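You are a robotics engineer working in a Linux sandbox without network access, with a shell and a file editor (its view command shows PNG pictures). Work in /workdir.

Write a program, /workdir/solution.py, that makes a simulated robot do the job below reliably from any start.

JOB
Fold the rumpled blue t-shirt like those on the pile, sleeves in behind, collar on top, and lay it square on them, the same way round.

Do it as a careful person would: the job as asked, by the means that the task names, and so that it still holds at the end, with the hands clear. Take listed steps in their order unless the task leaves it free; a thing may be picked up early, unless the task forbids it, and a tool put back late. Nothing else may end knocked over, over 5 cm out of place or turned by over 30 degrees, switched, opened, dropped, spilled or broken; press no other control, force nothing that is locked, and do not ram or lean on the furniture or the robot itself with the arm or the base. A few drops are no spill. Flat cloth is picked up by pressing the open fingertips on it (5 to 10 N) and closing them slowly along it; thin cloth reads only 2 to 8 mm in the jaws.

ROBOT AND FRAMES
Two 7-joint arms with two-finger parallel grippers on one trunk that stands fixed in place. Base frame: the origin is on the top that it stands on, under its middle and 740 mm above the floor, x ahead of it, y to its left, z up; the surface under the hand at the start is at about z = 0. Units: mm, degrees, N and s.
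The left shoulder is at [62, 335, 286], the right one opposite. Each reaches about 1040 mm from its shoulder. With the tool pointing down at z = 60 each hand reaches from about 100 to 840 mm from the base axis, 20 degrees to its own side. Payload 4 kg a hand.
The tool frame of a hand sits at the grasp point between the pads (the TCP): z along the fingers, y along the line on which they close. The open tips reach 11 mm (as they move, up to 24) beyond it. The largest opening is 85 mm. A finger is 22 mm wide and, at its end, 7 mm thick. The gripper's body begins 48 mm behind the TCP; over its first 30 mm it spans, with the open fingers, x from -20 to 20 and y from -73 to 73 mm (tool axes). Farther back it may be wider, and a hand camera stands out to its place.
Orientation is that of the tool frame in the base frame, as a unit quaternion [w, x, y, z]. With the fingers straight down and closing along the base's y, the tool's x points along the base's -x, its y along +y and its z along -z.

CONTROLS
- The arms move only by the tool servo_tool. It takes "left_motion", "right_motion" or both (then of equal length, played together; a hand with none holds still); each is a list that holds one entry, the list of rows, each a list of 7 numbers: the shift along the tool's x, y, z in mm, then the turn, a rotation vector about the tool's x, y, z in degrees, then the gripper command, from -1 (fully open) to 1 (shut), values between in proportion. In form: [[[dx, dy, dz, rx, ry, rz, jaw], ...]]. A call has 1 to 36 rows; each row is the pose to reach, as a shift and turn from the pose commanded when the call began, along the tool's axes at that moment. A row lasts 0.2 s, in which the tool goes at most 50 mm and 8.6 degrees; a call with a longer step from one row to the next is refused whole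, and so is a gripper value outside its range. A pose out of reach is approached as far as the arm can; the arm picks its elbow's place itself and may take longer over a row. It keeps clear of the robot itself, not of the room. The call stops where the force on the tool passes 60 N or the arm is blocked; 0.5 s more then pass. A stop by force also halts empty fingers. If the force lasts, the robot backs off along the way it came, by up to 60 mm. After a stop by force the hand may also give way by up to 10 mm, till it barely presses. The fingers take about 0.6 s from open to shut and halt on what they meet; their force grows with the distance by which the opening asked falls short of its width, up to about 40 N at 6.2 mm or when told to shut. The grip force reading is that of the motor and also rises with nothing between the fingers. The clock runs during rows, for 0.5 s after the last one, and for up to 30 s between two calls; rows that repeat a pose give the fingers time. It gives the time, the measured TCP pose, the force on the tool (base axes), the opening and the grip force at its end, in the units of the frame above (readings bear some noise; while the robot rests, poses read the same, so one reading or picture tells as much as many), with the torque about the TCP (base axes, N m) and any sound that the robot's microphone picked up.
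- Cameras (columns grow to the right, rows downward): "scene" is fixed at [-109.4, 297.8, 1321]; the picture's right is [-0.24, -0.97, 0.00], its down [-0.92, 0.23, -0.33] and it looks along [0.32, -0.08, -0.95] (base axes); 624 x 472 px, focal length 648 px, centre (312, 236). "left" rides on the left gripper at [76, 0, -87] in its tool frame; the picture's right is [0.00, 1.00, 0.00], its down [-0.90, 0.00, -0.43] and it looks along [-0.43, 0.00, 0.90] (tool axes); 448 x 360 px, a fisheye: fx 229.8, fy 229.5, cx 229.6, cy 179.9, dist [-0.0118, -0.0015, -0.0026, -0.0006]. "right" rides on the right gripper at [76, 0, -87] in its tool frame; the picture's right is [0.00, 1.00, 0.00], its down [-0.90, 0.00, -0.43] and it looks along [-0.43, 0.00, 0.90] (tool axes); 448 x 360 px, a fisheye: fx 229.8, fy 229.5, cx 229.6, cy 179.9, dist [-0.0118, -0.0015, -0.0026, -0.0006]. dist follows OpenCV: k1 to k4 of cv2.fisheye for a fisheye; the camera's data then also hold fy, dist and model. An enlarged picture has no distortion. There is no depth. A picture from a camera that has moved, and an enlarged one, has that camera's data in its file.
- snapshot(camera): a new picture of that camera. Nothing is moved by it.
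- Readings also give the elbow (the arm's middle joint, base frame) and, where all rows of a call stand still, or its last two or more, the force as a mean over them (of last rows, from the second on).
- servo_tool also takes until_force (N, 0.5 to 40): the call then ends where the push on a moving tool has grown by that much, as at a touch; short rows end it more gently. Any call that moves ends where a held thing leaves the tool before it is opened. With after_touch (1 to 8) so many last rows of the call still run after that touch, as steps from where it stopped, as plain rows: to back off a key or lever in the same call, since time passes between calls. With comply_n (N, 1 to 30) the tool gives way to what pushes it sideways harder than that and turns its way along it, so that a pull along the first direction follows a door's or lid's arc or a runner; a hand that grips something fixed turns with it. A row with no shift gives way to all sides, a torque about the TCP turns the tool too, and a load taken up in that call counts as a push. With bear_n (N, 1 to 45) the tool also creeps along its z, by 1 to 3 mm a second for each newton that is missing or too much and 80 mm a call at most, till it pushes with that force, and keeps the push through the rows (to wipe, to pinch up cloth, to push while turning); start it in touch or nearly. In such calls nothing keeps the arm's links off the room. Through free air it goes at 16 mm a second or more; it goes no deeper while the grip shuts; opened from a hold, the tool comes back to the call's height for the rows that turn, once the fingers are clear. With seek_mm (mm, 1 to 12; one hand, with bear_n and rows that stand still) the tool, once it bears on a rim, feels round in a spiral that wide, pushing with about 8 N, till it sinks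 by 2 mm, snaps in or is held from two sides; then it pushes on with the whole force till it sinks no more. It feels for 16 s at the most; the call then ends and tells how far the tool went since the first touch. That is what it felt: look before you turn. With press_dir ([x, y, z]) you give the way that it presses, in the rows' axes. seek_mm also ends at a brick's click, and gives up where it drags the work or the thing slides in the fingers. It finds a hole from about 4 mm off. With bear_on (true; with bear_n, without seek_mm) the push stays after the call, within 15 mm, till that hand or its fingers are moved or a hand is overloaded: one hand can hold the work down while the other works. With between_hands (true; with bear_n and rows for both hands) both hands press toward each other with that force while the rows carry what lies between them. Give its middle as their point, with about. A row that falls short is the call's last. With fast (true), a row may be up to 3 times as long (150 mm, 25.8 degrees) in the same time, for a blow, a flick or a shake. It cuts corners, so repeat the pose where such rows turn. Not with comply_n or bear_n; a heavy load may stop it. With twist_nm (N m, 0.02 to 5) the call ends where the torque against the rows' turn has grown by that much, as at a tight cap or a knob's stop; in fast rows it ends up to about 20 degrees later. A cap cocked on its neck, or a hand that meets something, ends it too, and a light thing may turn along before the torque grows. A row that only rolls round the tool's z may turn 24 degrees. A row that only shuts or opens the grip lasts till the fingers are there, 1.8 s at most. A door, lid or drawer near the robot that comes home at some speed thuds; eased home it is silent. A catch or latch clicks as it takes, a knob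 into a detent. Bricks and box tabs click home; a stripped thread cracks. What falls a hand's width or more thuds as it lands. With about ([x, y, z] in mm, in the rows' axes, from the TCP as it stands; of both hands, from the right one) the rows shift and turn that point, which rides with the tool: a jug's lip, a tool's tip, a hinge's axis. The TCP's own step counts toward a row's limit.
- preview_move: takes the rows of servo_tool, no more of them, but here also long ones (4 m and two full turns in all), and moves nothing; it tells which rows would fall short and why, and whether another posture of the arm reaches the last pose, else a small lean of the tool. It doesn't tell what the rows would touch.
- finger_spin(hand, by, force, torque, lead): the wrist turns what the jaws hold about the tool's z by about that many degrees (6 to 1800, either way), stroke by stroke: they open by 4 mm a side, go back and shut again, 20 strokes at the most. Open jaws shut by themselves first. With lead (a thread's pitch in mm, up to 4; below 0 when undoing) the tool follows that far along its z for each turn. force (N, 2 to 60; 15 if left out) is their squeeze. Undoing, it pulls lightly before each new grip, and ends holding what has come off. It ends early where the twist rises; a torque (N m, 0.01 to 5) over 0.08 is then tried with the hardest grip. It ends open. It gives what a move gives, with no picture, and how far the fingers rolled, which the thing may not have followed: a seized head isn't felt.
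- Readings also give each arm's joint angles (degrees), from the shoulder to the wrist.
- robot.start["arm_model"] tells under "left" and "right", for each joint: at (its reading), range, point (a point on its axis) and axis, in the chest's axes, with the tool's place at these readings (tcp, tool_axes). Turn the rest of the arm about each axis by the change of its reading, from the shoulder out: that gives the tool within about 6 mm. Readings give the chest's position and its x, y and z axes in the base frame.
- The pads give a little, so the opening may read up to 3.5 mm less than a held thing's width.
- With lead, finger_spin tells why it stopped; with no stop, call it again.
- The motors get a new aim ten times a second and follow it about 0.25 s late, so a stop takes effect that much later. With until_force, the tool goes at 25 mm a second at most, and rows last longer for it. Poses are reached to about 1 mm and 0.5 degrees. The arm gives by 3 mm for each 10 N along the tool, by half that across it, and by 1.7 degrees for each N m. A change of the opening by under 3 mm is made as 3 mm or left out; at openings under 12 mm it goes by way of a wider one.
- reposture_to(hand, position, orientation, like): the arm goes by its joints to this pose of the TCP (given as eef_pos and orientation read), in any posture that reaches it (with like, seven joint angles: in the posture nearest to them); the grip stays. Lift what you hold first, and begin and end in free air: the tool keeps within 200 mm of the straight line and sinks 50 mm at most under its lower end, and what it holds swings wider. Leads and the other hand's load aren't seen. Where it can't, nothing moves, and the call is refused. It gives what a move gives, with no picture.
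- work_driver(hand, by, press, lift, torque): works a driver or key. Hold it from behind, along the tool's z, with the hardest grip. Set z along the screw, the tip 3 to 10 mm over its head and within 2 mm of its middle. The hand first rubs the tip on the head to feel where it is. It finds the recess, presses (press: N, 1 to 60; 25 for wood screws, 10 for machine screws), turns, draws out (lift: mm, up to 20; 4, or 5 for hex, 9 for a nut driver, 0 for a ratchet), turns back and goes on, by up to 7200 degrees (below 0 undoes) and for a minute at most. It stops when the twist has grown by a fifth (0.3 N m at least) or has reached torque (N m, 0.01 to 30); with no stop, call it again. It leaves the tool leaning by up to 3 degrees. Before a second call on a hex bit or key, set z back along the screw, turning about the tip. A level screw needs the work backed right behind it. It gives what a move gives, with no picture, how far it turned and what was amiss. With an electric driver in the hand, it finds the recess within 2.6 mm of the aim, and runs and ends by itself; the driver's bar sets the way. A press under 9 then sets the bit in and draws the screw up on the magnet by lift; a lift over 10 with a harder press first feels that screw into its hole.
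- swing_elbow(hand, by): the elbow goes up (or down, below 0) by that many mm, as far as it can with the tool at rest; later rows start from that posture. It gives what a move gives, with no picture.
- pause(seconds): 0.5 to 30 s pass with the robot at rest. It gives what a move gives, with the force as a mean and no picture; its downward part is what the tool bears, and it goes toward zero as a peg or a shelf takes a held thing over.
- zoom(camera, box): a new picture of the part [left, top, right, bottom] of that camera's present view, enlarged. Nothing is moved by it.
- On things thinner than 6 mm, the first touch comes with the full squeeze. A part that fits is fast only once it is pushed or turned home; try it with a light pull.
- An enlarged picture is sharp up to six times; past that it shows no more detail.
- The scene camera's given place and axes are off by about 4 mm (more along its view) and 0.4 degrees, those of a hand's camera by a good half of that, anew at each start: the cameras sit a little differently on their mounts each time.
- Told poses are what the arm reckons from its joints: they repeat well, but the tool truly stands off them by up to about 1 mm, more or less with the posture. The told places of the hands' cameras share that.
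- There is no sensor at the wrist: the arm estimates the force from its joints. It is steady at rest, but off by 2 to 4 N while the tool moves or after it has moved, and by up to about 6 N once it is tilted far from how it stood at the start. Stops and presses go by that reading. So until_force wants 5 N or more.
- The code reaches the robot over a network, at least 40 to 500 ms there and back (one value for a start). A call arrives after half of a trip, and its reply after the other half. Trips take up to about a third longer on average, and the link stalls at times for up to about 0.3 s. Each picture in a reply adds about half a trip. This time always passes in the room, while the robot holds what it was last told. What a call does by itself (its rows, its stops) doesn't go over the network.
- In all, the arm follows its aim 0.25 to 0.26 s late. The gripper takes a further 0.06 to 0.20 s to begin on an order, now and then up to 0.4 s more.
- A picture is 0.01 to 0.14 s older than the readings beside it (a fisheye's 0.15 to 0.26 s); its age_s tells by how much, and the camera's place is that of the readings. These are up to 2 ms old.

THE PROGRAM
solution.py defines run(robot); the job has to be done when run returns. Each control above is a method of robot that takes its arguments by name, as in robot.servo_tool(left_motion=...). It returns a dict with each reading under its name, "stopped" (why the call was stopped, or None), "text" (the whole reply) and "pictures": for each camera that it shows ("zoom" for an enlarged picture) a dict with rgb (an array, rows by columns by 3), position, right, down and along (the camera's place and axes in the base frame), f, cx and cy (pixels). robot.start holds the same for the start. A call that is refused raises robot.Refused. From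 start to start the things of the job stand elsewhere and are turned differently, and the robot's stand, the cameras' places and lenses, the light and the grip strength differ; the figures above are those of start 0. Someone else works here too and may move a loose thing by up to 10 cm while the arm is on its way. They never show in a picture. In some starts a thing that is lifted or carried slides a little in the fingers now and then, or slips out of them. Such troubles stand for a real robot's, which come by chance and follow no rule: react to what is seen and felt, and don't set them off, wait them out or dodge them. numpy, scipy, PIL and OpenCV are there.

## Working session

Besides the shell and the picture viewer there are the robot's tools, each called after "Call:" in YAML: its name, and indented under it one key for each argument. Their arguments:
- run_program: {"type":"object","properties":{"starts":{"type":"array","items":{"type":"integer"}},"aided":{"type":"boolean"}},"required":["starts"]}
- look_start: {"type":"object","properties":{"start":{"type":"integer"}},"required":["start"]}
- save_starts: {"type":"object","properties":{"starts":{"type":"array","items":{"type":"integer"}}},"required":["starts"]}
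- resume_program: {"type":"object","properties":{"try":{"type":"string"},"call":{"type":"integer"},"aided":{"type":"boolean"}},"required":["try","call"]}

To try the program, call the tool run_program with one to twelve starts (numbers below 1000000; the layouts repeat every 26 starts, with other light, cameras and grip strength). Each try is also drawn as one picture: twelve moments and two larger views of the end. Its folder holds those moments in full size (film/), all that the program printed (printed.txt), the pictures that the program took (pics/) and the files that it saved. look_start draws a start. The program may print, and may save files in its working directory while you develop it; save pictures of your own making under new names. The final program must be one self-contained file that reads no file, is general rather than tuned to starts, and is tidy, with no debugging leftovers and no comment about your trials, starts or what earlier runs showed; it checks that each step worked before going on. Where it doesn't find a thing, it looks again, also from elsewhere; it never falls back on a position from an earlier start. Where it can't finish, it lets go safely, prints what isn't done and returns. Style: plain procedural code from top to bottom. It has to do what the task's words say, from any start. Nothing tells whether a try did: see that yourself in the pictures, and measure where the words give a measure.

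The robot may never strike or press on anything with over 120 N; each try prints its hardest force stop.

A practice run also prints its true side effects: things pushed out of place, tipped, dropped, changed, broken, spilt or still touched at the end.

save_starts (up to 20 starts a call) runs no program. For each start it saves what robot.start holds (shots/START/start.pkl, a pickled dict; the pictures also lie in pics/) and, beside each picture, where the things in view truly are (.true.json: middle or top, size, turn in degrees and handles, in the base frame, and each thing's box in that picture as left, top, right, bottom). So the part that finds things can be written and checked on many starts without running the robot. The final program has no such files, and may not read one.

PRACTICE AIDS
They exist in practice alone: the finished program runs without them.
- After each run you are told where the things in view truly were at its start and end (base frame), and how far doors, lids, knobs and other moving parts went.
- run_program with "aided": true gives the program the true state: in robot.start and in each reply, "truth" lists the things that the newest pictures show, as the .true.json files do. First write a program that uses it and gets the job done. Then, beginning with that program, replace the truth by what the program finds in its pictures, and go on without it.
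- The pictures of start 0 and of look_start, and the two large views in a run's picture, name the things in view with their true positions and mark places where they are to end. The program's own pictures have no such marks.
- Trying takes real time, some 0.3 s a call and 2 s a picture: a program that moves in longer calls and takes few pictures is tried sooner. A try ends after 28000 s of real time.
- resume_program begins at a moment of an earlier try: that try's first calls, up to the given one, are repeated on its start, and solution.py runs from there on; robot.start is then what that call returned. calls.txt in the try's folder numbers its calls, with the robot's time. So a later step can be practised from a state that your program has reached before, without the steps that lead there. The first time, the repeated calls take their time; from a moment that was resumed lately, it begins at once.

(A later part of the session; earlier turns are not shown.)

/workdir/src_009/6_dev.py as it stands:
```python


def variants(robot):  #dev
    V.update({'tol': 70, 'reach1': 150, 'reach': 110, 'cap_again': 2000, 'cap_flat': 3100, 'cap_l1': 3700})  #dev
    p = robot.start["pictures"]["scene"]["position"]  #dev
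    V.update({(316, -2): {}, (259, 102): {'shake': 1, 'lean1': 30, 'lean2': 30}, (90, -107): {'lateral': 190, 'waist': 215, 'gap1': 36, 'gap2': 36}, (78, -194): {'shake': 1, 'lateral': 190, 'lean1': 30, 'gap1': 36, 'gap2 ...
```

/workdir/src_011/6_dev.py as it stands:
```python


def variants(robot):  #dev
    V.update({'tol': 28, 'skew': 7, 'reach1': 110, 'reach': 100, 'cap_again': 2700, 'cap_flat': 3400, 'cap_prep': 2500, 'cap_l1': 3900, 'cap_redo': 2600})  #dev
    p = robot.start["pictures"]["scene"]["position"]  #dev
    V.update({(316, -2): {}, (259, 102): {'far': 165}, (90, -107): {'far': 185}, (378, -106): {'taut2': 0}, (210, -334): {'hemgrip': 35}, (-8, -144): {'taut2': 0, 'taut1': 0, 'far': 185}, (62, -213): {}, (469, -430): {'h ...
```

View /workdir/view/a.png

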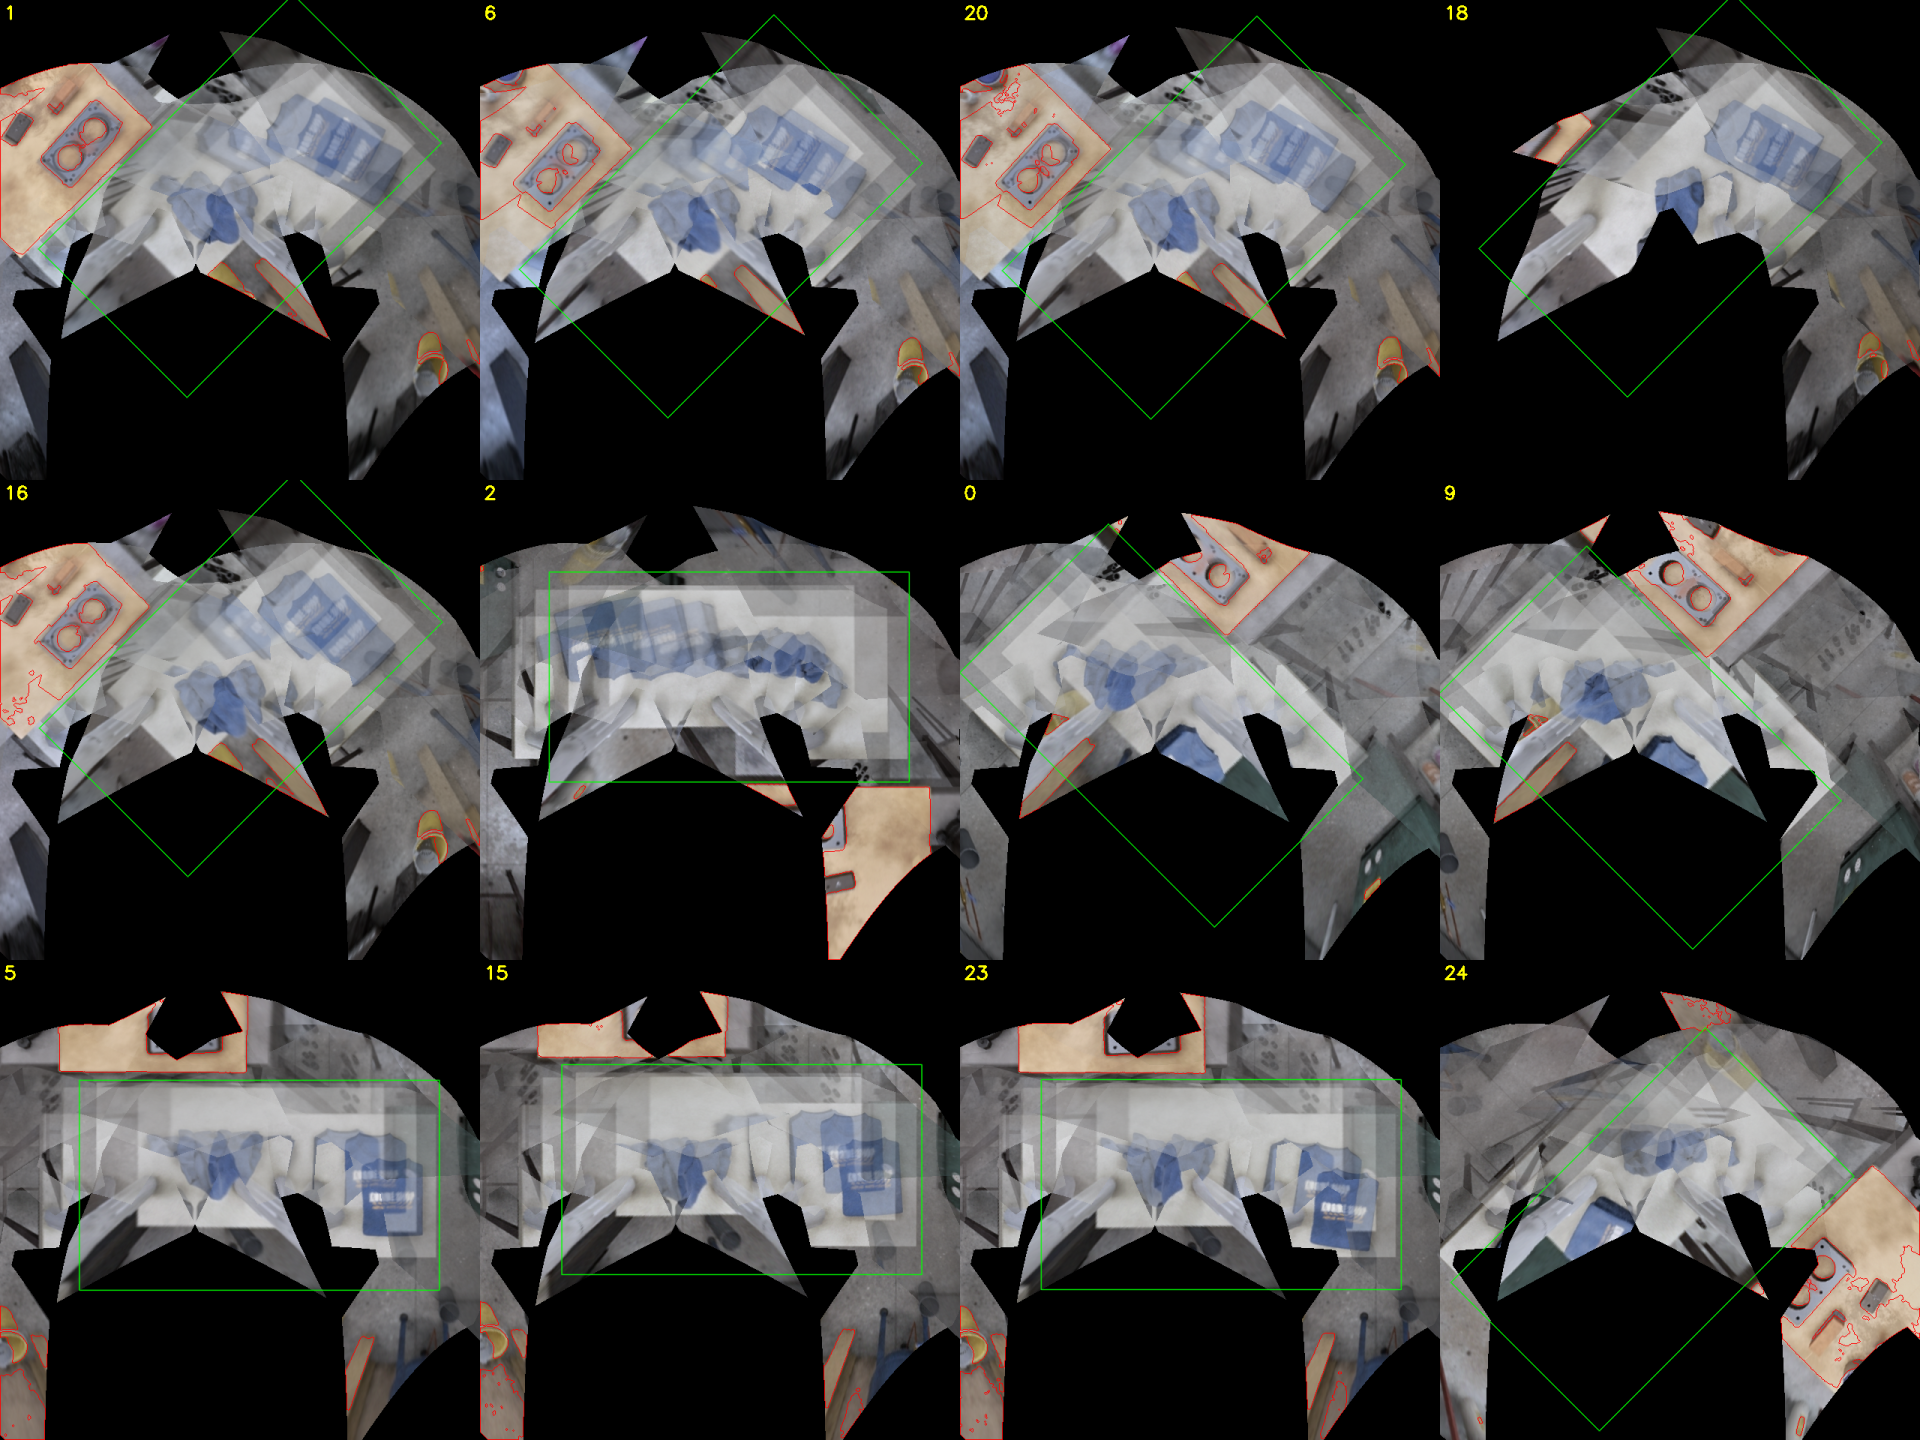

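```bash
cd /workdir; ls; ls tools src exp; wc src/*; cat mk.sh; cat src/1_head.py src/2_move.py
```

```text
__pycache__
exp
mk.sh
pics
runs
shots
solution.py
src
src_009
src_011
start0
tools
view
exp:
e1.py
e12.py
e2.py
e3.py
lib.py
sol_011.py

src:
1_head.py
2_move.py
3_see.py
4_plan.py
5_job.py
6_dev.py

tools:
cloth.py
ed.py
fake.py
feas.py
fin.py
geo.py
kin.py
lanes.py
lay.py
layouts.json
layouts.py
lg.sh
looks.py
mock.py
mont.py
piles.json
plans.py
prints.json
prints.py
prints2.py
real.py
seq.py
tails.py
yk.py
yk2.py
   92   441  2785 src/1_head.py
  208  1211  9852 src/2_move.py
  241  1759 13739 src/3_see.py
  122   716  5589 src/4_plan.py
  508  3537 28295 src/5_job.py
    6    47   419 src/6_dev.py
 1177  7711 60679 total
#!/bin/sh
cd /workdir; cat src/[1-6]_*.py > solution.py; python3 -m py_compile solution.py
"""Fold a rumpled t-shirt like those on the pile and lay it square on them.

The shirt is shaken out by taking its lowest point from hand to hand, and laid
down so that its shoulders show. Hung from the shoulders, it is laid down
doubled to the length of the pile. Hung from one side fold, it is laid on the
pile so that both sides and sleeves end behind. A look after each step decides
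the next one.

Places on the table are complex numbers x + iy, in mm. A frame is a pair
(origin, unit direction). A shirt's frame has its origin between the two neck
points, and its direction points out of the collar.
"""
import cv2
import numpy as np
from scipy import ndimage, stats
from scipy.spatial.transform import Rotation
import time, traceback  #dev

HANDS = ("left", "right")
OTHER = {"left": "right", "right": "left"}
OUTWARD = {"left": 1, "right": -1}

# Robot: links, fingertips past the TCP, the camera post between the arms.
SHOULDER_Z, UPPER_ARM, FOREARM, HAND, TIPS = 286, 421, 314, 334, 24
POST = -25 + 0j
LOOK_Z = 400
OPEN, NARROW, SHUT = 85, 50, 0

# Garment: its pattern, and its size when folded.
SHIRT_LENGTH, SHIRT_HALF, SLEEVE_HALF = 660, 245, 349
NECK_HALF, NECK_DIP, SEAM_HALF, SEAM_DOWN, SLEEVE_DOWN = 73, 25, 204, 62, 189
PRINT_DOWN, PRINT_WIDTH, PRINT_HEIGHT = 176, 196, 38
FOLD_LENGTH, FOLD_HALF, PILE_Z = 364, 142, 39

# Laying: how far the hands travel, and how far from the middle they take the cloth.
SPREAD_RUN, FLAT_RUN, WIDE_GRIP = 480, 480, 222

# Where folds are aimed, from the neck and from the middle; they roll a little as they are laid.
WAIST_LINE, LOW_LINE, NEAR_LINE, FAR_LINE = 349, 400, 149, 175

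# The plan view into which pictures are drawn.
CELL, CORNER, CELLS = 2.5, -650 - 950j, 640
PLAN = CORNER + CELL * (np.arange(CELLS)[:, None] + 1j * np.arange(CELLS))

rig = {}
world = {}
V = {}  #dev


def log(*a):  #dev
    with open("log.txt", "a") as f: print(*a, file=f)  #dev


def ri(a):  #dev
    a = np.asarray(a)  #dev
    if np.iscomplexobj(a): a = np.stack([a.real, a.imag], -1)  #dev
    return str(np.round(a).astype(int).tolist()).replace(" ", "")  #dev


def fr(f):  #dev
    return f"{ri(f[0])}@{bearing(f[1]):.1f}"  #dev


def turn(degrees):
    return np.exp(1j * np.radians(degrees))


def bearing(vector):
    return np.degrees(np.angle(vector))


def near(angle, middle, period=360):
    """The equivalent of an angle that lies nearest to middle."""
    return middle + (angle - middle + period / 2) % period - period / 2


def over(value, limit=0):
    return np.maximum(value - limit, 0)


def place(frame, points):
    return frame[0] + frame[1] * points


def local(frame, points):
    return (points - frame[0]) / frame[1]


def mesh(along, across):
    return (np.asarray(along)[:, None] + 1j * np.asarray(across)).ravel()


# ------------------------------------------------------------------ moving
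# A hand's state is [x, y, z of the shut fingertips, yaw, gap, lean x, lean y].

def aim(point=None, z=np.nan, yaw=np.nan, gap=np.nan, lean=None):
    """A goal for a hand; what is left out stays as it is."""
    point, lean = (complex(np.nan, np.nan) if v is None else v for v in (point, lean))
    return np.array([point.real, point.imag, z, yaw, gap, lean.real, lean.imag])


def leg(goals, step=45, rows=1, paired=False):
    """One stretch of a move: mm a row, least rows, and whether cloth joins the hands."""
    return goals, step, rows, paired


def both(**goal):
    return {hand: aim(**goal) for hand in HANDS}


def spot(hand):
    return complex(*rig["state"][hand][:2])


def heading(hand, point):
    """Bearing from the arm's base, with the seam of the angle toward the post."""
    return near(bearing(point - rig["base"][hand]), 80 * OUTWARD[hand])


def least_tilt(radius, z):
    """The smallest outward tilt of the tool with which the arm gets there in comfort."""
    tilt = np.radians(np.arange(-35, 95, 0.5))
    out = radius[:, None] - HAND * np.sin(tilt)
    up = z[:, None] + HAND * np.cos(tilt) - SHOULDER_Z
    span = np.hypot(out, up)
    elbow = np.arccos(np.clip((span ** 2 - UPPER_ARM ** 2 - FOREARM ** 2) / (2 * UPPER_ARM * FOREARM), -1, 1))
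    shoulder = np.arctan2(out, up) - np.arctan2(FOREARM * np.sin(elbow), UPPER_ARM + FOREARM * np.cos(elbow))
    wrist = np.degrees(np.pi - tilt - shoulder - elbow)
    cost = over(span, 715) + over(270, span) + 5 * over(wrist, 104) + 1e-3 * abs(tilt)
    return np.degrees(tilt[np.argmin(cost, axis=1)])


def poses(hand, states):
    """TCP positions and orientations for rows of states."""
    out = states[:, 0] + 1j * states[:, 1] - rig["base"][hand]
    lean = least_tilt(abs(out), states[:, 2]) * out / abs(out) + states[:, 5] + 1j * states[:, 6]
    level = np.zeros(len(states))
    rotation = (Rotation.from_rotvec(np.c_[lean.imag, -lean.real, level], degrees=True)
                * Rotation.from_rotvec(np.c_[level, level, states[:, 3]], degrees=True)
                * Rotation.from_rotvec([np.pi, 0, 0]))
    return states[:, :3] - rotation.apply([0, 0, TIPS]), rotation


def measured(hand):
    w, x, y, z = rig["reading"][hand + "_orientation"]
    return np.array(rig["reading"][hand + "_eef_pos"], float), Rotation.from_quat([x, y, z, w])


def resync(hand):
    """Take the hand's state from its reading."""
    position, rotation = rig["sent"][hand] = measured(hand)
    state = rig["state"][hand]
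    state[:3] = position + rotation.apply([0, 0, TIPS])
    x, y, z = rotation.apply([0, 0, 1])
    lean = np.degrees(np.arccos(np.clip(-z, -1, 1))) * turn(bearing(complex(x, y)))
    upright = Rotation.from_rotvec([-lean.imag, lean.real, 0], degrees=True) * rotation
    state[3] = near(bearing(complex(*upright.apply([1, 0, 0])[:2])), state[3])
    out = spot(hand) - rig["base"][hand]
    lean -= least_tilt(np.array([abs(out)]), state[2:3])[0] * out / abs(out)
    state[5:] = lean.real, lean.imag


def keep(reply):
    rig["reading"] = {**rig["reading"], **reply}
    r = rig["reading"]; rig["n"] = rig.get("n", 0) + 1  #dev
    log(" ", rig["n"], "t", r["t"], "real %.0f" % (time.time() - rig["t0"]), r.get("stopped") or "", *[f"{h[0]}{ri(r[h + '_eef_pos'])} f{ri(r[h + '_contact_force'])} o{r[h + '_opening']} J{ri(r[h + '_joint angles'])}" for h in HANDS])  #dev
    return reply


def between(start, end, shares, paired):
    """States on the way: round each arm's base, or round the middle of a pair."""
    states = {hand: start[hand] + shares[:, None] * (end[hand] - start[hand]) for hand in start}
    for hand in start:
        a, b = complex(*start[hand][:2]), complex(*end[hand][:2])
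        if paired:
            centre_a, centre_b = (complex(*(s["left"] + s["right"])[:2]) / 2 for s in (start, end))
            middle = bearing(OUTWARD[hand] * 1j)
        else:
            centre_a = centre_b = rig["base"][hand]
            middle = 80 * OUTWARD[hand]
        a, b = a - centre_a, b - centre_b
        swing = near(bearing(b), middle) - near(bearing(a), middle)
        point = centre_a + shares * (centre_b - centre_a) + a * (1 + shares * (abs(b / a) - 1)) * turn(shares * swing)
        states[hand][:, 0], states[hand][:, 1] = point.real, point.imag
    return states


def send(paths, options):
    """Play up to 36 states a hand. Tells why the call stopped, if it did."""
    motions, ends = {}, {}
    for hand, states in paths.items():
        positions, rotations = poses(hand, states)
        position, rotation = rig["sent"][hand]
        rows = np.c_[rotation.inv().apply(positions - position),
                     (rotation.inv() * rotations).as_rotvec(degrees=True),
                     np.clip(1 - 2 * states[:, 4] / OPEN, -1, 1)]
        motions[hand + "_motion"] = [rows.tolist()]
        ends[hand] = positions[-1], rotations[-1]
    try:
        stopped = keep(rig["robot"].servo_tool(**motions, **options))["stopped"]
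    except rig["robot"].Refused as refusal:
        log("REFUSED", refusal)  #dev
        keep(rig["robot"].pause(seconds=0.5))
        stopped = str(refusal)
    for hand, (position, rotation) in ends.items():
        rig["state"][hand], rig["sent"][hand] = paths[hand][-1].copy(), (position, rotation)
        true_position, true_rotation = measured(hand)
        miss = np.linalg.norm(true_position - position)
        if stopped or "bear_n" in options or miss > 4 or (true_rotation.inv() * rotation).magnitude() > 0.025:
            if "bear_n" not in options: log("   OFF", hand, ri(true_position - position), round(np.degrees((true_rotation.inv() * rotation).magnitude()), 1), [l[:200] for l in rig["reading"]["text"].split("\n") if "row" in l])  #dev
            resync(hand)
        if miss > 60 and not stopped and "bear_n" not in options:
            stopped = "the %s arm fell short" % hand
    return stopped


def move(*legs, **options):
    """Play legs one after another. A stop raises RuntimeError, unless a touch was asked for."""
    now = {hand: rig["state"][hand] for hand in HANDS if any(hand in one[0] for one in legs)}
    fast = max(one[1] for one in legs) > 48
    paths = {hand: [] for hand in now}
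    shares = np.linspace(0, 1, 61)
    for goals, step, rows, paired in legs:
        end = {hand: np.where(np.isnan(goals.get(hand, aim())), now[hand], goals.get(hand, aim())) for hand in now}
        need = np.full(60, (rows - 1e-6) / 60)
        for hand, states in between(now, end, shares, paired).items():
            positions, rotations = poses(hand, states)
            shift = np.maximum(np.linalg.norm(np.diff(states[:, :3], axis=0), axis=1) / step,
                               np.linalg.norm(np.diff(positions, axis=0), axis=1) / (130 if fast else 47))
            twist = np.degrees((rotations[:-1].inv() * rotations[1:]).magnitude()) / (14 if fast else 7)
            need = np.maximum(need, np.maximum(shift, twist))
        total = np.r_[0, np.cumsum(need)]
        count = int(np.ceil(total[-1]))
        at_rows = np.interp(np.arange(1, count + 1) / count * total[-1], total, shares)
        for hand, states in between(now, end, at_rows, paired).items():
            paths[hand].extend(states)
        now = end
    if fast:
        options["fast"] = True
    for first in range(0, max(map(len, paths.values())), 36):
        stopped = send({hand: np.array(path[first:first + 36]) for hand, path in paths.items()}, options)
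        if stopped and "until_force" in options:
            return
        if stopped:
            raise RuntimeError(stopped)


def rest(hand):
    """The goal at which an empty hand is out of the way."""
    out = near(30 * OUTWARD[hand], 0)
    return aim(rig["base"][hand] + 340 * turn(out), LOOK_Z, out, OPEN, 0j)


def straighten(hand):
    """Bring the arm by its joints to rest, in a posture that leaves the wrist room to turn."""
    state = rest(hand)
    positions, rotations = poses(hand, state[None])
    x, y, z, w = rotations[0].as_quat().tolist()
    keep(rig["robot"].reposture_to(hand=hand, position=positions[0].tolist(), orientation=[w, x, y, z],
                                   like=[-OUTWARD[hand] * float(state[3]), 5, 0, 85, 0, 90, 0]))
    rig["state"][hand] = state
    resync(hand)


def holds(hand):
    return rig["state"][hand][4] == SHUT and rig["reading"][hand + "_opening"] > 0.5


def check_hold(*hands):
    for hand in hands:
        if not holds(hand):
            raise RuntimeError("the %s hand has lost the shirt" % hand)


def pinch(points, closings, floor=0, spin=None, gap=NARROW, shifts=None):
    """Press open fingertips on the cloth at points, and shut them along closings.

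    spin is the turn relative to its arm that each hand has ahead of it.
    """
    above = {}
    for hand, point in points.items():
        ahead = spin[hand] if spin else 0
        above[hand] = aim(point, 240, near(bearing(closings[hand]) + 90, heading(hand, point) - ahead / 2, 180), gap, 0j)
    move(leg(above, 100), leg({hand: aim(z=floor + 55) for hand in points}, 70),
         leg({hand: aim(z=floor + 16) for hand in points}, 30), leg({hand: aim(z=floor + 3) for hand in points}, 10))
    shifts = shifts or {}
    try:
        move(leg({hand: aim() for hand in points}, rows=2),
             leg({hand: aim(spot(hand) + 0.6 * shifts.get(hand, 0), gap=20) for hand in points}, rows=3),
             leg({hand: aim(spot(hand) + shifts.get(hand, 0), gap=SHUT) for hand in points}), bear_n=7)
    except RuntimeError:
        move(leg({hand: aim(gap=SHUT) for hand in points}))
    check_hold(*points)


def letting_go(hands, gap=40):
    """Legs that open the hands and lift them off the cloth."""
    return leg({hand: aim(gap=gap) for hand in hands}, rows=2), leg({hand: aim(z=190) for hand in hands}, 45)
```

```bash
cd /workdir; cat src/3_see.py
```

```text
# ------------------------------------------------------------------ seeing

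def pixels(picture, points, z):
    """Where points at height z show in a hand camera's picture, and whether they do."""
    offset = np.stack([points.real, points.imag, np.full(points.shape, z)], -1) - picture["position"]
    flat = offset @ picture["right"] + 1j * (offset @ picture["down"])
    angle = np.arctan2(abs(flat), offset @ picture["along"])
    flat *= angle * np.polyval([*picture["dist"][::-1], 1], angle ** 2) / (abs(flat) + 1e-9)
    column, row = picture["cx"] + picture["f"] * flat.real, picture["cy"] + picture["fy"] * flat.imag
    height, width = picture["rgb"].shape[:2]
    fingers = (flat.imag > 0.34) | (abs(abs(flat.real) - 0.39) < 0.6 * flat.imag - 0.01) & (flat.imag > 0.1)
    seen = (angle < 1.03) & (column > 1) & (column < width - 2) & (row > 1) & ~fingers
    return column.astype(np.float32), row.astype(np.float32), seen


def sample(image, points):
    index = (points - CORNER) / CELL
    return image[np.clip(np.rint(index.real), 0, CELLS - 1).astype(int), np.clip(np.rint(index.imag), 0, CELLS - 1).astype(int)]


def opened(mask, cells):
    disc = cv2.getStructuringElement(cv2.MORPH_ELLIPSE, (cells, cells))
    return cv2.morphologyEx(mask.astype(np.uint8), cv2.MORPH_OPEN, disc) > 0


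def depth_in(mask):
    """Distance from a mask's outline, in mm, positive inside."""
    inside, outside = (cv2.distanceTransform(m.astype(np.uint8), cv2.DIST_L2, 5) for m in (mask, ~mask))
    return CELL * np.where(mask, inside - 0.5, 0.5 - outside)


def glaring(picture):
    return (picture["rgb"].min(2) > 245).mean() > 0.15


def plan_view(picture, z=5):
    """A picture seen from above at height z, in colours relative to the table's."""
    column, row, seen = pixels(picture, PLAN, z)
    rgb = cv2.remap(cv2.GaussianBlur(picture["rgb"], (0, 0), 0.6), column, row, cv2.INTER_LINEAR)
    on_table = world["on_table"] if "on_table" in world else abs(PLAN - 200) < 450
    colours = rgb[seen & on_table]
    if len(colours) < 500:
        colours = rgb[seen]
    split = cv2.threshold(colours[:, 0].copy(), 0, 255, cv2.THRESH_OTSU)[0]
    colour = rgb.astype(np.float32) / np.median(colours[colours[:, 0] > split], axis=0).astype(np.float32)
    red, green, blue = colour.transpose(2, 0, 1)
    cloth = opened(seen & ((blue - red > 0.04) & (red > 0.6) if glaring(picture) else blue - 1.25 * red > 0.08), 3)
    labels, count = ndimage.label(seen & ~cloth)
    size, by_cloth, by_edge = (np.bincount(labels[where], minlength=count + 1)
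                               for where in (seen, ndimage.binary_dilation(cloth), ndimage.binary_dilation(~seen)))
    filled = cloth | (labels > 0) & ((size * CELL ** 2 < 22000) & (by_cloth > 1.8 * by_edge))[labels]
    return {"seen": seen, "cloth": filled, "print": filled & (red > 0.65), "red": red, "blue": blue, "z": z, "eye": picture["position"],
            "table": seen & (green > 0.7) & (abs(blue - red) < 0.11 * green) & (abs(green - red) < 0.07 * green)}


def photo(hand):
    """A picture from a hand's camera, taken again if it is badly exposed."""
    for _ in range(2):
        picture = rig["robot"].snapshot(camera=hand)["pictures"][hand]
        rig["n"] += 1; log(" ", rig["n"], "snap", hand)  #dev
        if hand == "scene": return  #dev
        rig["dazzled"][hand] = glaring(picture)
        if not glaring(picture) and np.percentile(picture["rgb"], 90) > 70:
            break
    return picture


def inside(box, points):
    """Depth of points in a rectangle, given as (centre frame, half length, half width)."""
    points = local(box[0], points)
    return np.minimum(box[1] - abs(points.real), box[2] - abs(points.imag))


def pile_box():
    return (place(world["pile"], -FOLD_LENGTH / 2), world["pile"][1]), FOLD_LENGTH / 2, FOLD_HALF


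def patches(mask):
    """The middles of the two largest patches in a mask."""
    labels, count = ndimage.label(ndimage.binary_dilation(mask, iterations=12))
    return [PLAN[mask & (labels == 1 + i)].mean() for i in np.argsort(-np.bincount(labels[mask], minlength=count + 1)[1:])[:2]]


def find_table(views):
    """The rectangle round the robot's foot that holds the most table and the least else."""
    votes = sum(np.where(view["table"], 1.0, -1.0) * (view["seen"] & ~view["cloth"]) for view in views)
    votes = np.clip(votes, -1, 1) - 0.02
    steps = np.arange(-1100, 1101, 10.0)
    middle, best = len(steps) // 2, (-np.inf,)
    for way in turn(np.arange(0, 90, 1.5)):
        grid = sample(np.pad(votes[1:-1, 1:-1], 1, constant_values=-0.02), way * (steps[:, None] + 1j * steps))
        spans = [slice(middle - 15, middle + 15)] * 2
        for axis in (0, 1) * 3:
            sums = np.cumsum(grid[:, spans[1]].sum(1) if axis == 0 else grid[spans[0]].sum(0))
            spans[axis] = slice(np.argmin(sums[:middle - 10]) + 1, middle + 10 + np.argmax(sums[middle + 10:]) + 1)
        best = max(best, (grid[spans[0], spans[1]].sum(), bearing(way), *[(steps[s][0], steps[s][-1]) for s in spans]))
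    way, (x0, x1), (y0, y1) = turn(best[1]), best[2], best[3]
    return (way * complex(x0 + x1, y0 + y1) / 2, way), (x1 - x0) / 2 + 5, (y1 - y0) / 2 + 5


def top_edge(across):
    """The shirt's outline along the neck, shoulders and sleeves."""
    slope = np.interp(abs(across), [NECK_HALF, SEAM_HALF, SLEEVE_HALF], [0, SEAM_DOWN, SLEEVE_DOWN])
    return 1j * across - slope - NECK_DIP * over(1 - (across / NECK_HALF) ** 2)


def find_pile(view, centre):
    """The frame of a folded shirt whose print lies near centre, or None."""
    printed = PLAN[opened(view["print"], 2) & (abs(PLAN - centre) < 190)]
    if len(printed) < 300:
        return None
    side, back = np.linspace(-125, 125, 21), np.linspace(-70, -320, 9)
    outline = np.r_[top_edge(side) - 6, back + 139j, 4 - FOLD_LENGTH + 1j * side[::-2], back[::-1] - 139j] + FOLD_LENGTH / 2
    band, depth = mesh([-42, -48, -54], side[3:-3]), depth_in(view["cloth"])
    centre, way = printed.mean(), 1
    for size, angles in ((6, np.arange(0, 360, 4.0)), (2.5, np.arange(-4, 4.1)), (1, np.arange(-1.2, 1.3, 0.3))):
        steps = size * np.arange(-4, 5)
        frames = (centre + mesh(steps, steps))[:, None, None], (way * turn(angles))[:, None]
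        at = place(frames, outline)
        miss = np.where(sample(view["seen"], at), np.minimum(abs(sample(depth, at)), 12), 6).mean(-1)
        way_round = (sample(view["red"], place(frames, band)) - sample(view["red"], place(frames, -band))).mean(-1)
        i, j = np.unravel_index(np.argmin(miss - 15 * np.minimum(way_round, 0.15)), miss.shape)
        centre, way = frames[0][i, 0, 0], frames[1][j, 0]
    log("pile", fr((centre, way)), "miss %.1f %.2f" % (miss[i, j], way_round[i, j]))  #dev
    return (centre + FOLD_LENGTH / 2 * way, way) if miss[i, j] < 6 and way_round[i, j] > 0.08 else None


def find_shirt(view):
    """Adds to a view the loose shirt's mask, and where the view can tell about it."""
    eye = complex(*view["eye"][:2])
    at_top = eye + (PLAN - eye) * (view["eye"][2] - PILE_Z) / (view["eye"][2] - view["z"])
    hidden = np.maximum(inside(pile_box(), PLAN), inside(pile_box(), at_top)) > -13
    view["pile_moved"] = (view["table"] & ~view["cloth"] & (inside(pile_box(), at_top) > 15)).sum() * CELL ** 2 > 3000
    view["known"] = view["seen"] & ~hidden & (inside(world["table"], PLAN) > -15)
    labels, count = ndimage.label(opened(view["cloth"] & view["known"], 5))
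    sizes = np.bincount(labels.ravel(), minlength=2)[1:]
    if sizes.max() * CELL ** 2 < 2500:
        view["shirt"] = np.zeros_like(hidden)
    else:
        view["shirt"] = ndimage.binary_dilation(labels == 1 + np.argmax(sizes), iterations=4) & view["cloth"] & view["known"]
    return view


def outline_of(mask):
    """The outline of a mask, counter-clockwise, with a point every CELL."""
    cells = max(cv2.findContours(mask.astype(np.uint8), cv2.RETR_EXTERNAL, cv2.CHAIN_APPROX_NONE)[0], key=len)[::-1, 0]
    points = CORNER + CELL * (ndimage.gaussian_filter1d(cells.astype(float), 1.2, axis=0, mode="wrap") @ [1j, 1])
    if (points.conj() * np.roll(points, -1)).imag.sum() < 0:
        points = points[::-1]
    run = np.cumsum(abs(points - np.roll(points, 1)))
    return np.interp(np.arange(0, run[-1], CELL), run, points, period=run[-1])


def find_yoke(view):
    """The shirt's frame and the edges of its shoulders from the neck outward, if they lie open.

    The neck is a hollow between two corners of the outline, with a straight edge beyond each.
    """
    if not view["shirt"].any():
        return None, None
    outline = outline_of(view["shirt"])
    first, count = (a.ravel()[:, None] for a in np.meshgrid(np.arange(len(outline)), np.arange(36, 69)))
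    neck = outline[np.rint(first + count * np.linspace(0, 1, 15)).astype(int) % len(outline)]
    edges = outline[np.array([first - np.arange(110), first + count + np.arange(110)]) % len(outline)]
    chord = neck[:, -1:] - neck[:, :1]
    frame = (neck[:, :1] + neck[:, -1:]) / 2, chord / (abs(chord) + 1e-6) / 1j + 1e-9
    neck, bow = local(frame, neck), 1 - np.linspace(-1, 1, 15) ** 2
    dip = -neck.real @ bow / (bow @ bow)
    miss = 0.6 * abs(neck.real + dip[:, None] * bow).mean(1) + 0.2 * abs(dip - 18) + 0.035 * abs(abs(chord[:, 0]) - 2 * NECK_HALF)
    corner = bearing((np.roll(outline, -6) - outline) / (outline - np.roll(outline, 6) + 1e-6))
    smooth = []
    for side, edge, end in zip((-1, 1), local(frame, edges), (first, first + count)):
        run = edge[:, 26] - edge[:, 0] + 1e-6
        miss += 0.4 * abs(((edge[:, :27] - edge[:, :1]) / run[:, None]).imag).mean(1) * abs(run) + 0.04 * abs(side * bearing(run) - 115)
        miss += 0.1 * over(38, corner[end[:, 0] % len(outline)])
        smooth.append((abs(corner[(end + side * np.arange(10, 110)) % len(outline)]) < 18).mean(1))
    miss += 8 * (1 - np.maximum(*smooth))
    clear = depth_in(view["known"]) > 4
    miss += 6 * (~sample(clear, np.c_[place(frame, neck), edges[0, :, :30], edges[1, :, :30]])).mean(1)
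    printed = PLAN[opened(view["print"] & view["shirt"], 2)]
    if len(printed) > 150:
        miss += np.minimum(0.03 * abs(local(frame, printed.mean())[:, 0] + PRINT_DOWN), 4) - 1.5
    i = np.argmin(miss)
    frame = frame[0][i, 0], frame[1][i, 0]
    chest = place(frame, mesh(np.arange(-150, -50, 20), np.arange(-100, 101, 20)))
    filled = (sample(view["shirt"], chest) | ~sample(view["known"], chest)).mean()
    far = abs(first[:, 0] - first[i, 0]) > 30  #dev
    log("yoke", fr(frame), "miss %.1f next %.1f filled %.2f dip %.0f chord %.0f" % (miss[i], miss[far].min(), filled, dip[i], abs(chord[i, 0])), ri(local(frame, edges[:, i, 30])), len(printed) and ri(local(frame, printed.mean())))  #dev
    V["last"] = frame, edges[:, i, :44]  #dev
    return (frame, edges[:, i]) if miss[i] < 8.3 and dip[i] > 5 and filled > 0.85 else (None, None)


def find_print(view, mask):
    """The frame of the shirt within mask, if the whole print on its chest lies flat in view."""
    white = opened(view["print"] & mask & (view["blue"] > 0.82) & (view["red"] > 0.75), 5)
    V["white"] = white  #dev
    labels, count = ndimage.label(ndimage.binary_dilation(white, iterations=5))
    points = PLAN[white & (labels == 1 + np.argmax(np.bincount(labels[white], minlength=2)[1:]))]
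    if len(points) < 300:
        return None
    frame = points.mean(), 1j * turn(bearing(((points - points.mean()) ** 2).sum()) / 2)
    band = mesh(np.arange(-55, -25, 3), np.arange(-85, 86, 5))
    way_round = (sample(view["red"], place(frame, band)) - sample(view["red"], place(frame, -band))).mean()
    frame = frame[0], frame[1] * np.copysign(1, way_round)
    columns = np.arange(-88, 89, 2.0)
    upper = sample(white, place(frame, np.arange(0, 35, 0.5) + 1j * columns[:, None])).sum(1) / 2
    whole = upper > 0.7 * np.median(upper)
    frame = frame[0], frame[1] * turn(-np.degrees(np.polyfit(columns[whole], upper[whole], 1)[0]) if whole.sum() > 9 else 0)
    points = local(frame, points)
    along, across = np.percentile(points.real, [2, 98]), np.percentile(points.imag, [0.5, 99.5])
    log("print", fr(frame), len(points), ri(along), ri(across), "%.2f" % way_round)  #dev
    if abs(np.ptp(across) - PRINT_WIDTH) > 18 or abs(np.ptp(along) - PRINT_HEIGHT) > 9 or abs(way_round) < 0.03:
        return None
    return place(frame, PRINT_DOWN + 1j * across.mean()), frame[1]


def face_up(view, frame):
    return sample(view["print"], place(frame, mesh(np.arange(-280, -120, 4), np.arange(-130, 131, 4)))).sum() > 25


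def cross_fold(view, frame):
    """How far below the neck the cloth ends, and by how many degrees that edge is askew; None where it doesn't show."""
    down, across = np.arange(200, 520), np.arange(-190, 191, 10.0)
    columns = place(frame, 1j * across[:, None] - down)
    ends = np.argmin(np.c_[sample(view["shirt"], columns)[:, :-1], np.zeros(len(across), bool)], axis=1)
    shown = sample(view["known"], place(frame, 1j * across - down[ends] - 3)) & (ends > 0) | (down[ends] > FOLD_LENGTH + 40)
    log("ends", ri(np.where(shown, down[ends], 0)[::2]))  #dev
    if shown.sum() < 6:
        return None
    slope = stats.theilslopes(down[ends][shown], across[shown])[0] if np.ptp(across[shown]) > 150 else 0
    return np.median((down[ends] - slope * across)[shown]), np.degrees(slope)


def side_edges(view, frame, down):
    """How far the cloth reaches from the middle to either side, that far below the neck."""
    across = np.arange(SHIRT_HALF + 1.0)
    lines = place(frame, np.arange(-30, 31, 10) - down + 1j * np.multiply.outer([1, -1], across)[..., None])
    cloth = (sample(view["shirt"], lines) | ~sample(view["known"], lines)).all(-1)
    return np.cumprod(cloth, axis=1).sum(1)
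```

```bash
cd /workdir; cat src/4_plan.py; cat src/6_dev.py
```

```text
# ------------------------------------------------------------------ choosing places
# Costs are in mm by which something is too near, too far or off the table.

def room(points):
    """Distance from the pile, the post's foot and the arms' bases."""
    posts = [abs(points - post) - 50 for post in (0, -80, *rig["base"].values())]
    return np.minimum.reduce([-inside(pile_box(), points), *posts])


def crowding(points, margin):
    return over(margin, room(points)) + over(margin, inside(world["table"], points))


def off_line(point, start, end):
    share = np.clip(((point - start) / (end - start + 1e-6)).real, 0, 1)
    return abs(start + share * (end - start) - point)


def strain(hand, points, nearest=275, farthest=710):
    """Cost of reaching points; the default range is that of an upright tool on the table."""
    base = rig["base"][hand]
    radius = abs(points - base)
    round_back = OUTWARD[hand] * heading(hand, points) - 110
    return (over(nearest, radius) + over(radius, farthest) + 5 * over(-round_back if rig.get("behind") else round_back)
            + over(120, off_line(POST, base, points)) + over(190, off_line(rig["base"][OTHER[hand]], base, points)))


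def clash(points):
    """Cost of two hands that stand in the way of each other's arms."""
    left, right, bases = points["left"], points["right"], rig["base"]
    gap = np.minimum(off_line(left, bases["right"], right), off_line(right, bases["left"], left))

    def side(point, start, end):
        return np.sign(((point - start) / (end - start + 1e-6)).imag)

    crossed = ((side(left, bases["right"], right) != side(bases["left"], bases["right"], right))
               & (side(right, bases["left"], left) != side(bases["right"], bases["left"], left)))
    gap = np.where(crossed, -gap, gap)
    return over(190, gap) + 3 * over(135, gap)


def pair_cost(points, nearest=275, farthest=710):
    return sum(strain(hand, points[hand], nearest, farthest) for hand in HANDS) + clash(points)


def either_way(one, other, nearest, farthest):
    """Cost of taking two points, each with the hand that suits it."""
    return np.minimum(*(pair_cost(dict(zip(hands, (one, other))), nearest, farthest) for hands in (HANDS, HANDS[::-1])))


def covered(frame, start, end, half, margin, points):
    """Cost of points that are under a strip of cloth along a frame, or within margin of it."""
    strip = (place(frame, (start + end) / 2), frame[1]), (end - start) / 2, half
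    return sum(over(inside(strip, point), -margin) for point in points)


def swept_cost(*strip):
    return 2 * covered(*strip, (0, *rig["base"].values()))


def pile_cost(*strip):
    return covered(*strip, place(world["pile"], np.r_[mesh([-33, -FOLD_LENGTH], [-FOLD_HALF, FOLD_HALF]), -FOLD_LENGTH / 2, 0]))


def any_closing(hand, point, wish):
    """The wished line of closing, or one on which both fingertips touch where the tool has to tilt."""
    out = point - rig["base"][hand]
    return wish / abs(wish) if abs(least_tilt(np.array([abs(out)]), np.zeros(1))[0]) < 3.5 else 1j * out / abs(out)


def apart(half, along=0):
    """Grips in a frame, to both sides of its axis."""
    return {hand: along + 1j * OUTWARD[hand] * half for hand in HANDS}


def placed(frame, points, offset=0):
    return {hand: place(frame, point + offset) for hand, point in points.items()}


def best_frame(cost):
    """The frame on the table with the least cost, and that cost."""
    origins = PLAN[::16, ::16][inside(world["table"], PLAN[::16, ::16]) > -40]
    ways = turn(np.arange(0, 360, 10.0))
    for size in (10, 4, 0):
        frames = np.repeat(origins, len(ways)), np.tile(ways, len(origins))
        costs = cost(frames)
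        origin, way = (part[np.argmin(costs)] for part in frames)
        steps = size * np.arange(-4, 5)
        origins, ways = origin + mesh(steps, steps), way * turn(steps / 4)
    return (origin, way), costs.min()


def look(points, z=5, hands=HANDS):
    """Take a picture of points with the empty hand that sees them best."""
    options = []
    for hand in hands:
        headings = OUTWARD[hand] * np.arange(-80, 171, 10.0)
        radius, out, swivel = (a.ravel() for a in np.meshgrid(np.arange(260, 601, 40.0), headings, np.arange(-90, 91, 30.0)))
        stand = rig["base"][hand] + radius * turn(out)
        eye = stand + 76 * turn(out + swivel)
        seen = (points - eye[:, None]) / turn(out + swivel)[:, None]
        height = LOOK_Z + 110 - z
        cost = (over(seen.real, 0.3 * height) + 0.3 * over(-0.6 * height, seen.real) + 0.7 * over(-0.8 * height, seen.real)
                + over(abs(seen.imag), height)).max(1) + 400 * rig["dazzled"][hand]
        cost += 0.2 * abs(eye - points.mean()) + 0.05 * abs(stand - spot(hand)) + 0.1 * abs(swivel)
        cost += 5 * (over(120, off_line(POST, rig["base"][hand], stand)) + over(150, abs(eye - POST))) + over(abs(out), 100)
        if holds(OTHER[hand]):
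            for busy in rig["busy"]:
                cost += 5 * (clash({hand: stand, OTHER[hand]: busy}) + over(250, np.minimum(abs(stand - busy), abs(eye - busy) + 30)))
        i = np.argmin(cost)
        options.append((cost[i], hand, aim(stand[i], LOOK_Z, out[i] + swivel[i], OPEN, 0j)))
    _, hand, goal = min(options, key=lambda option: option[0])
    return hand, goal


def view_of(points, z=5, first=()):
    """A plan view of points, with the other hand out of the way; first are legs to play before."""
    hand, goal = look(points, z)
    move(*first, leg({hand: goal, OTHER[hand]: rest(OTHER[hand])}, 100), leg({}, rows=1))
    return plan_view(photo(hand), z)




def variants(robot):  #dev
    V.update({})  #dev
    p = robot.start["pictures"]["scene"]["position"]  #dev
    V.update({(481, 145): {'k': 'survey'}, (314, -208): {'k': 'survey'}, (-109, 298): {'k': 'plain', 'text': 1}, (579, 173): {'k': 'swing'}, (82, 288): {'k': 'like'}, (179, 7): {'k': 'like2'}, (136, -153): {'k': 'plain', 'f': 0.6, 'text': 1}}.get((round(float(p[0])), round(float(p[1]))), {})); log(V)  #dev
```

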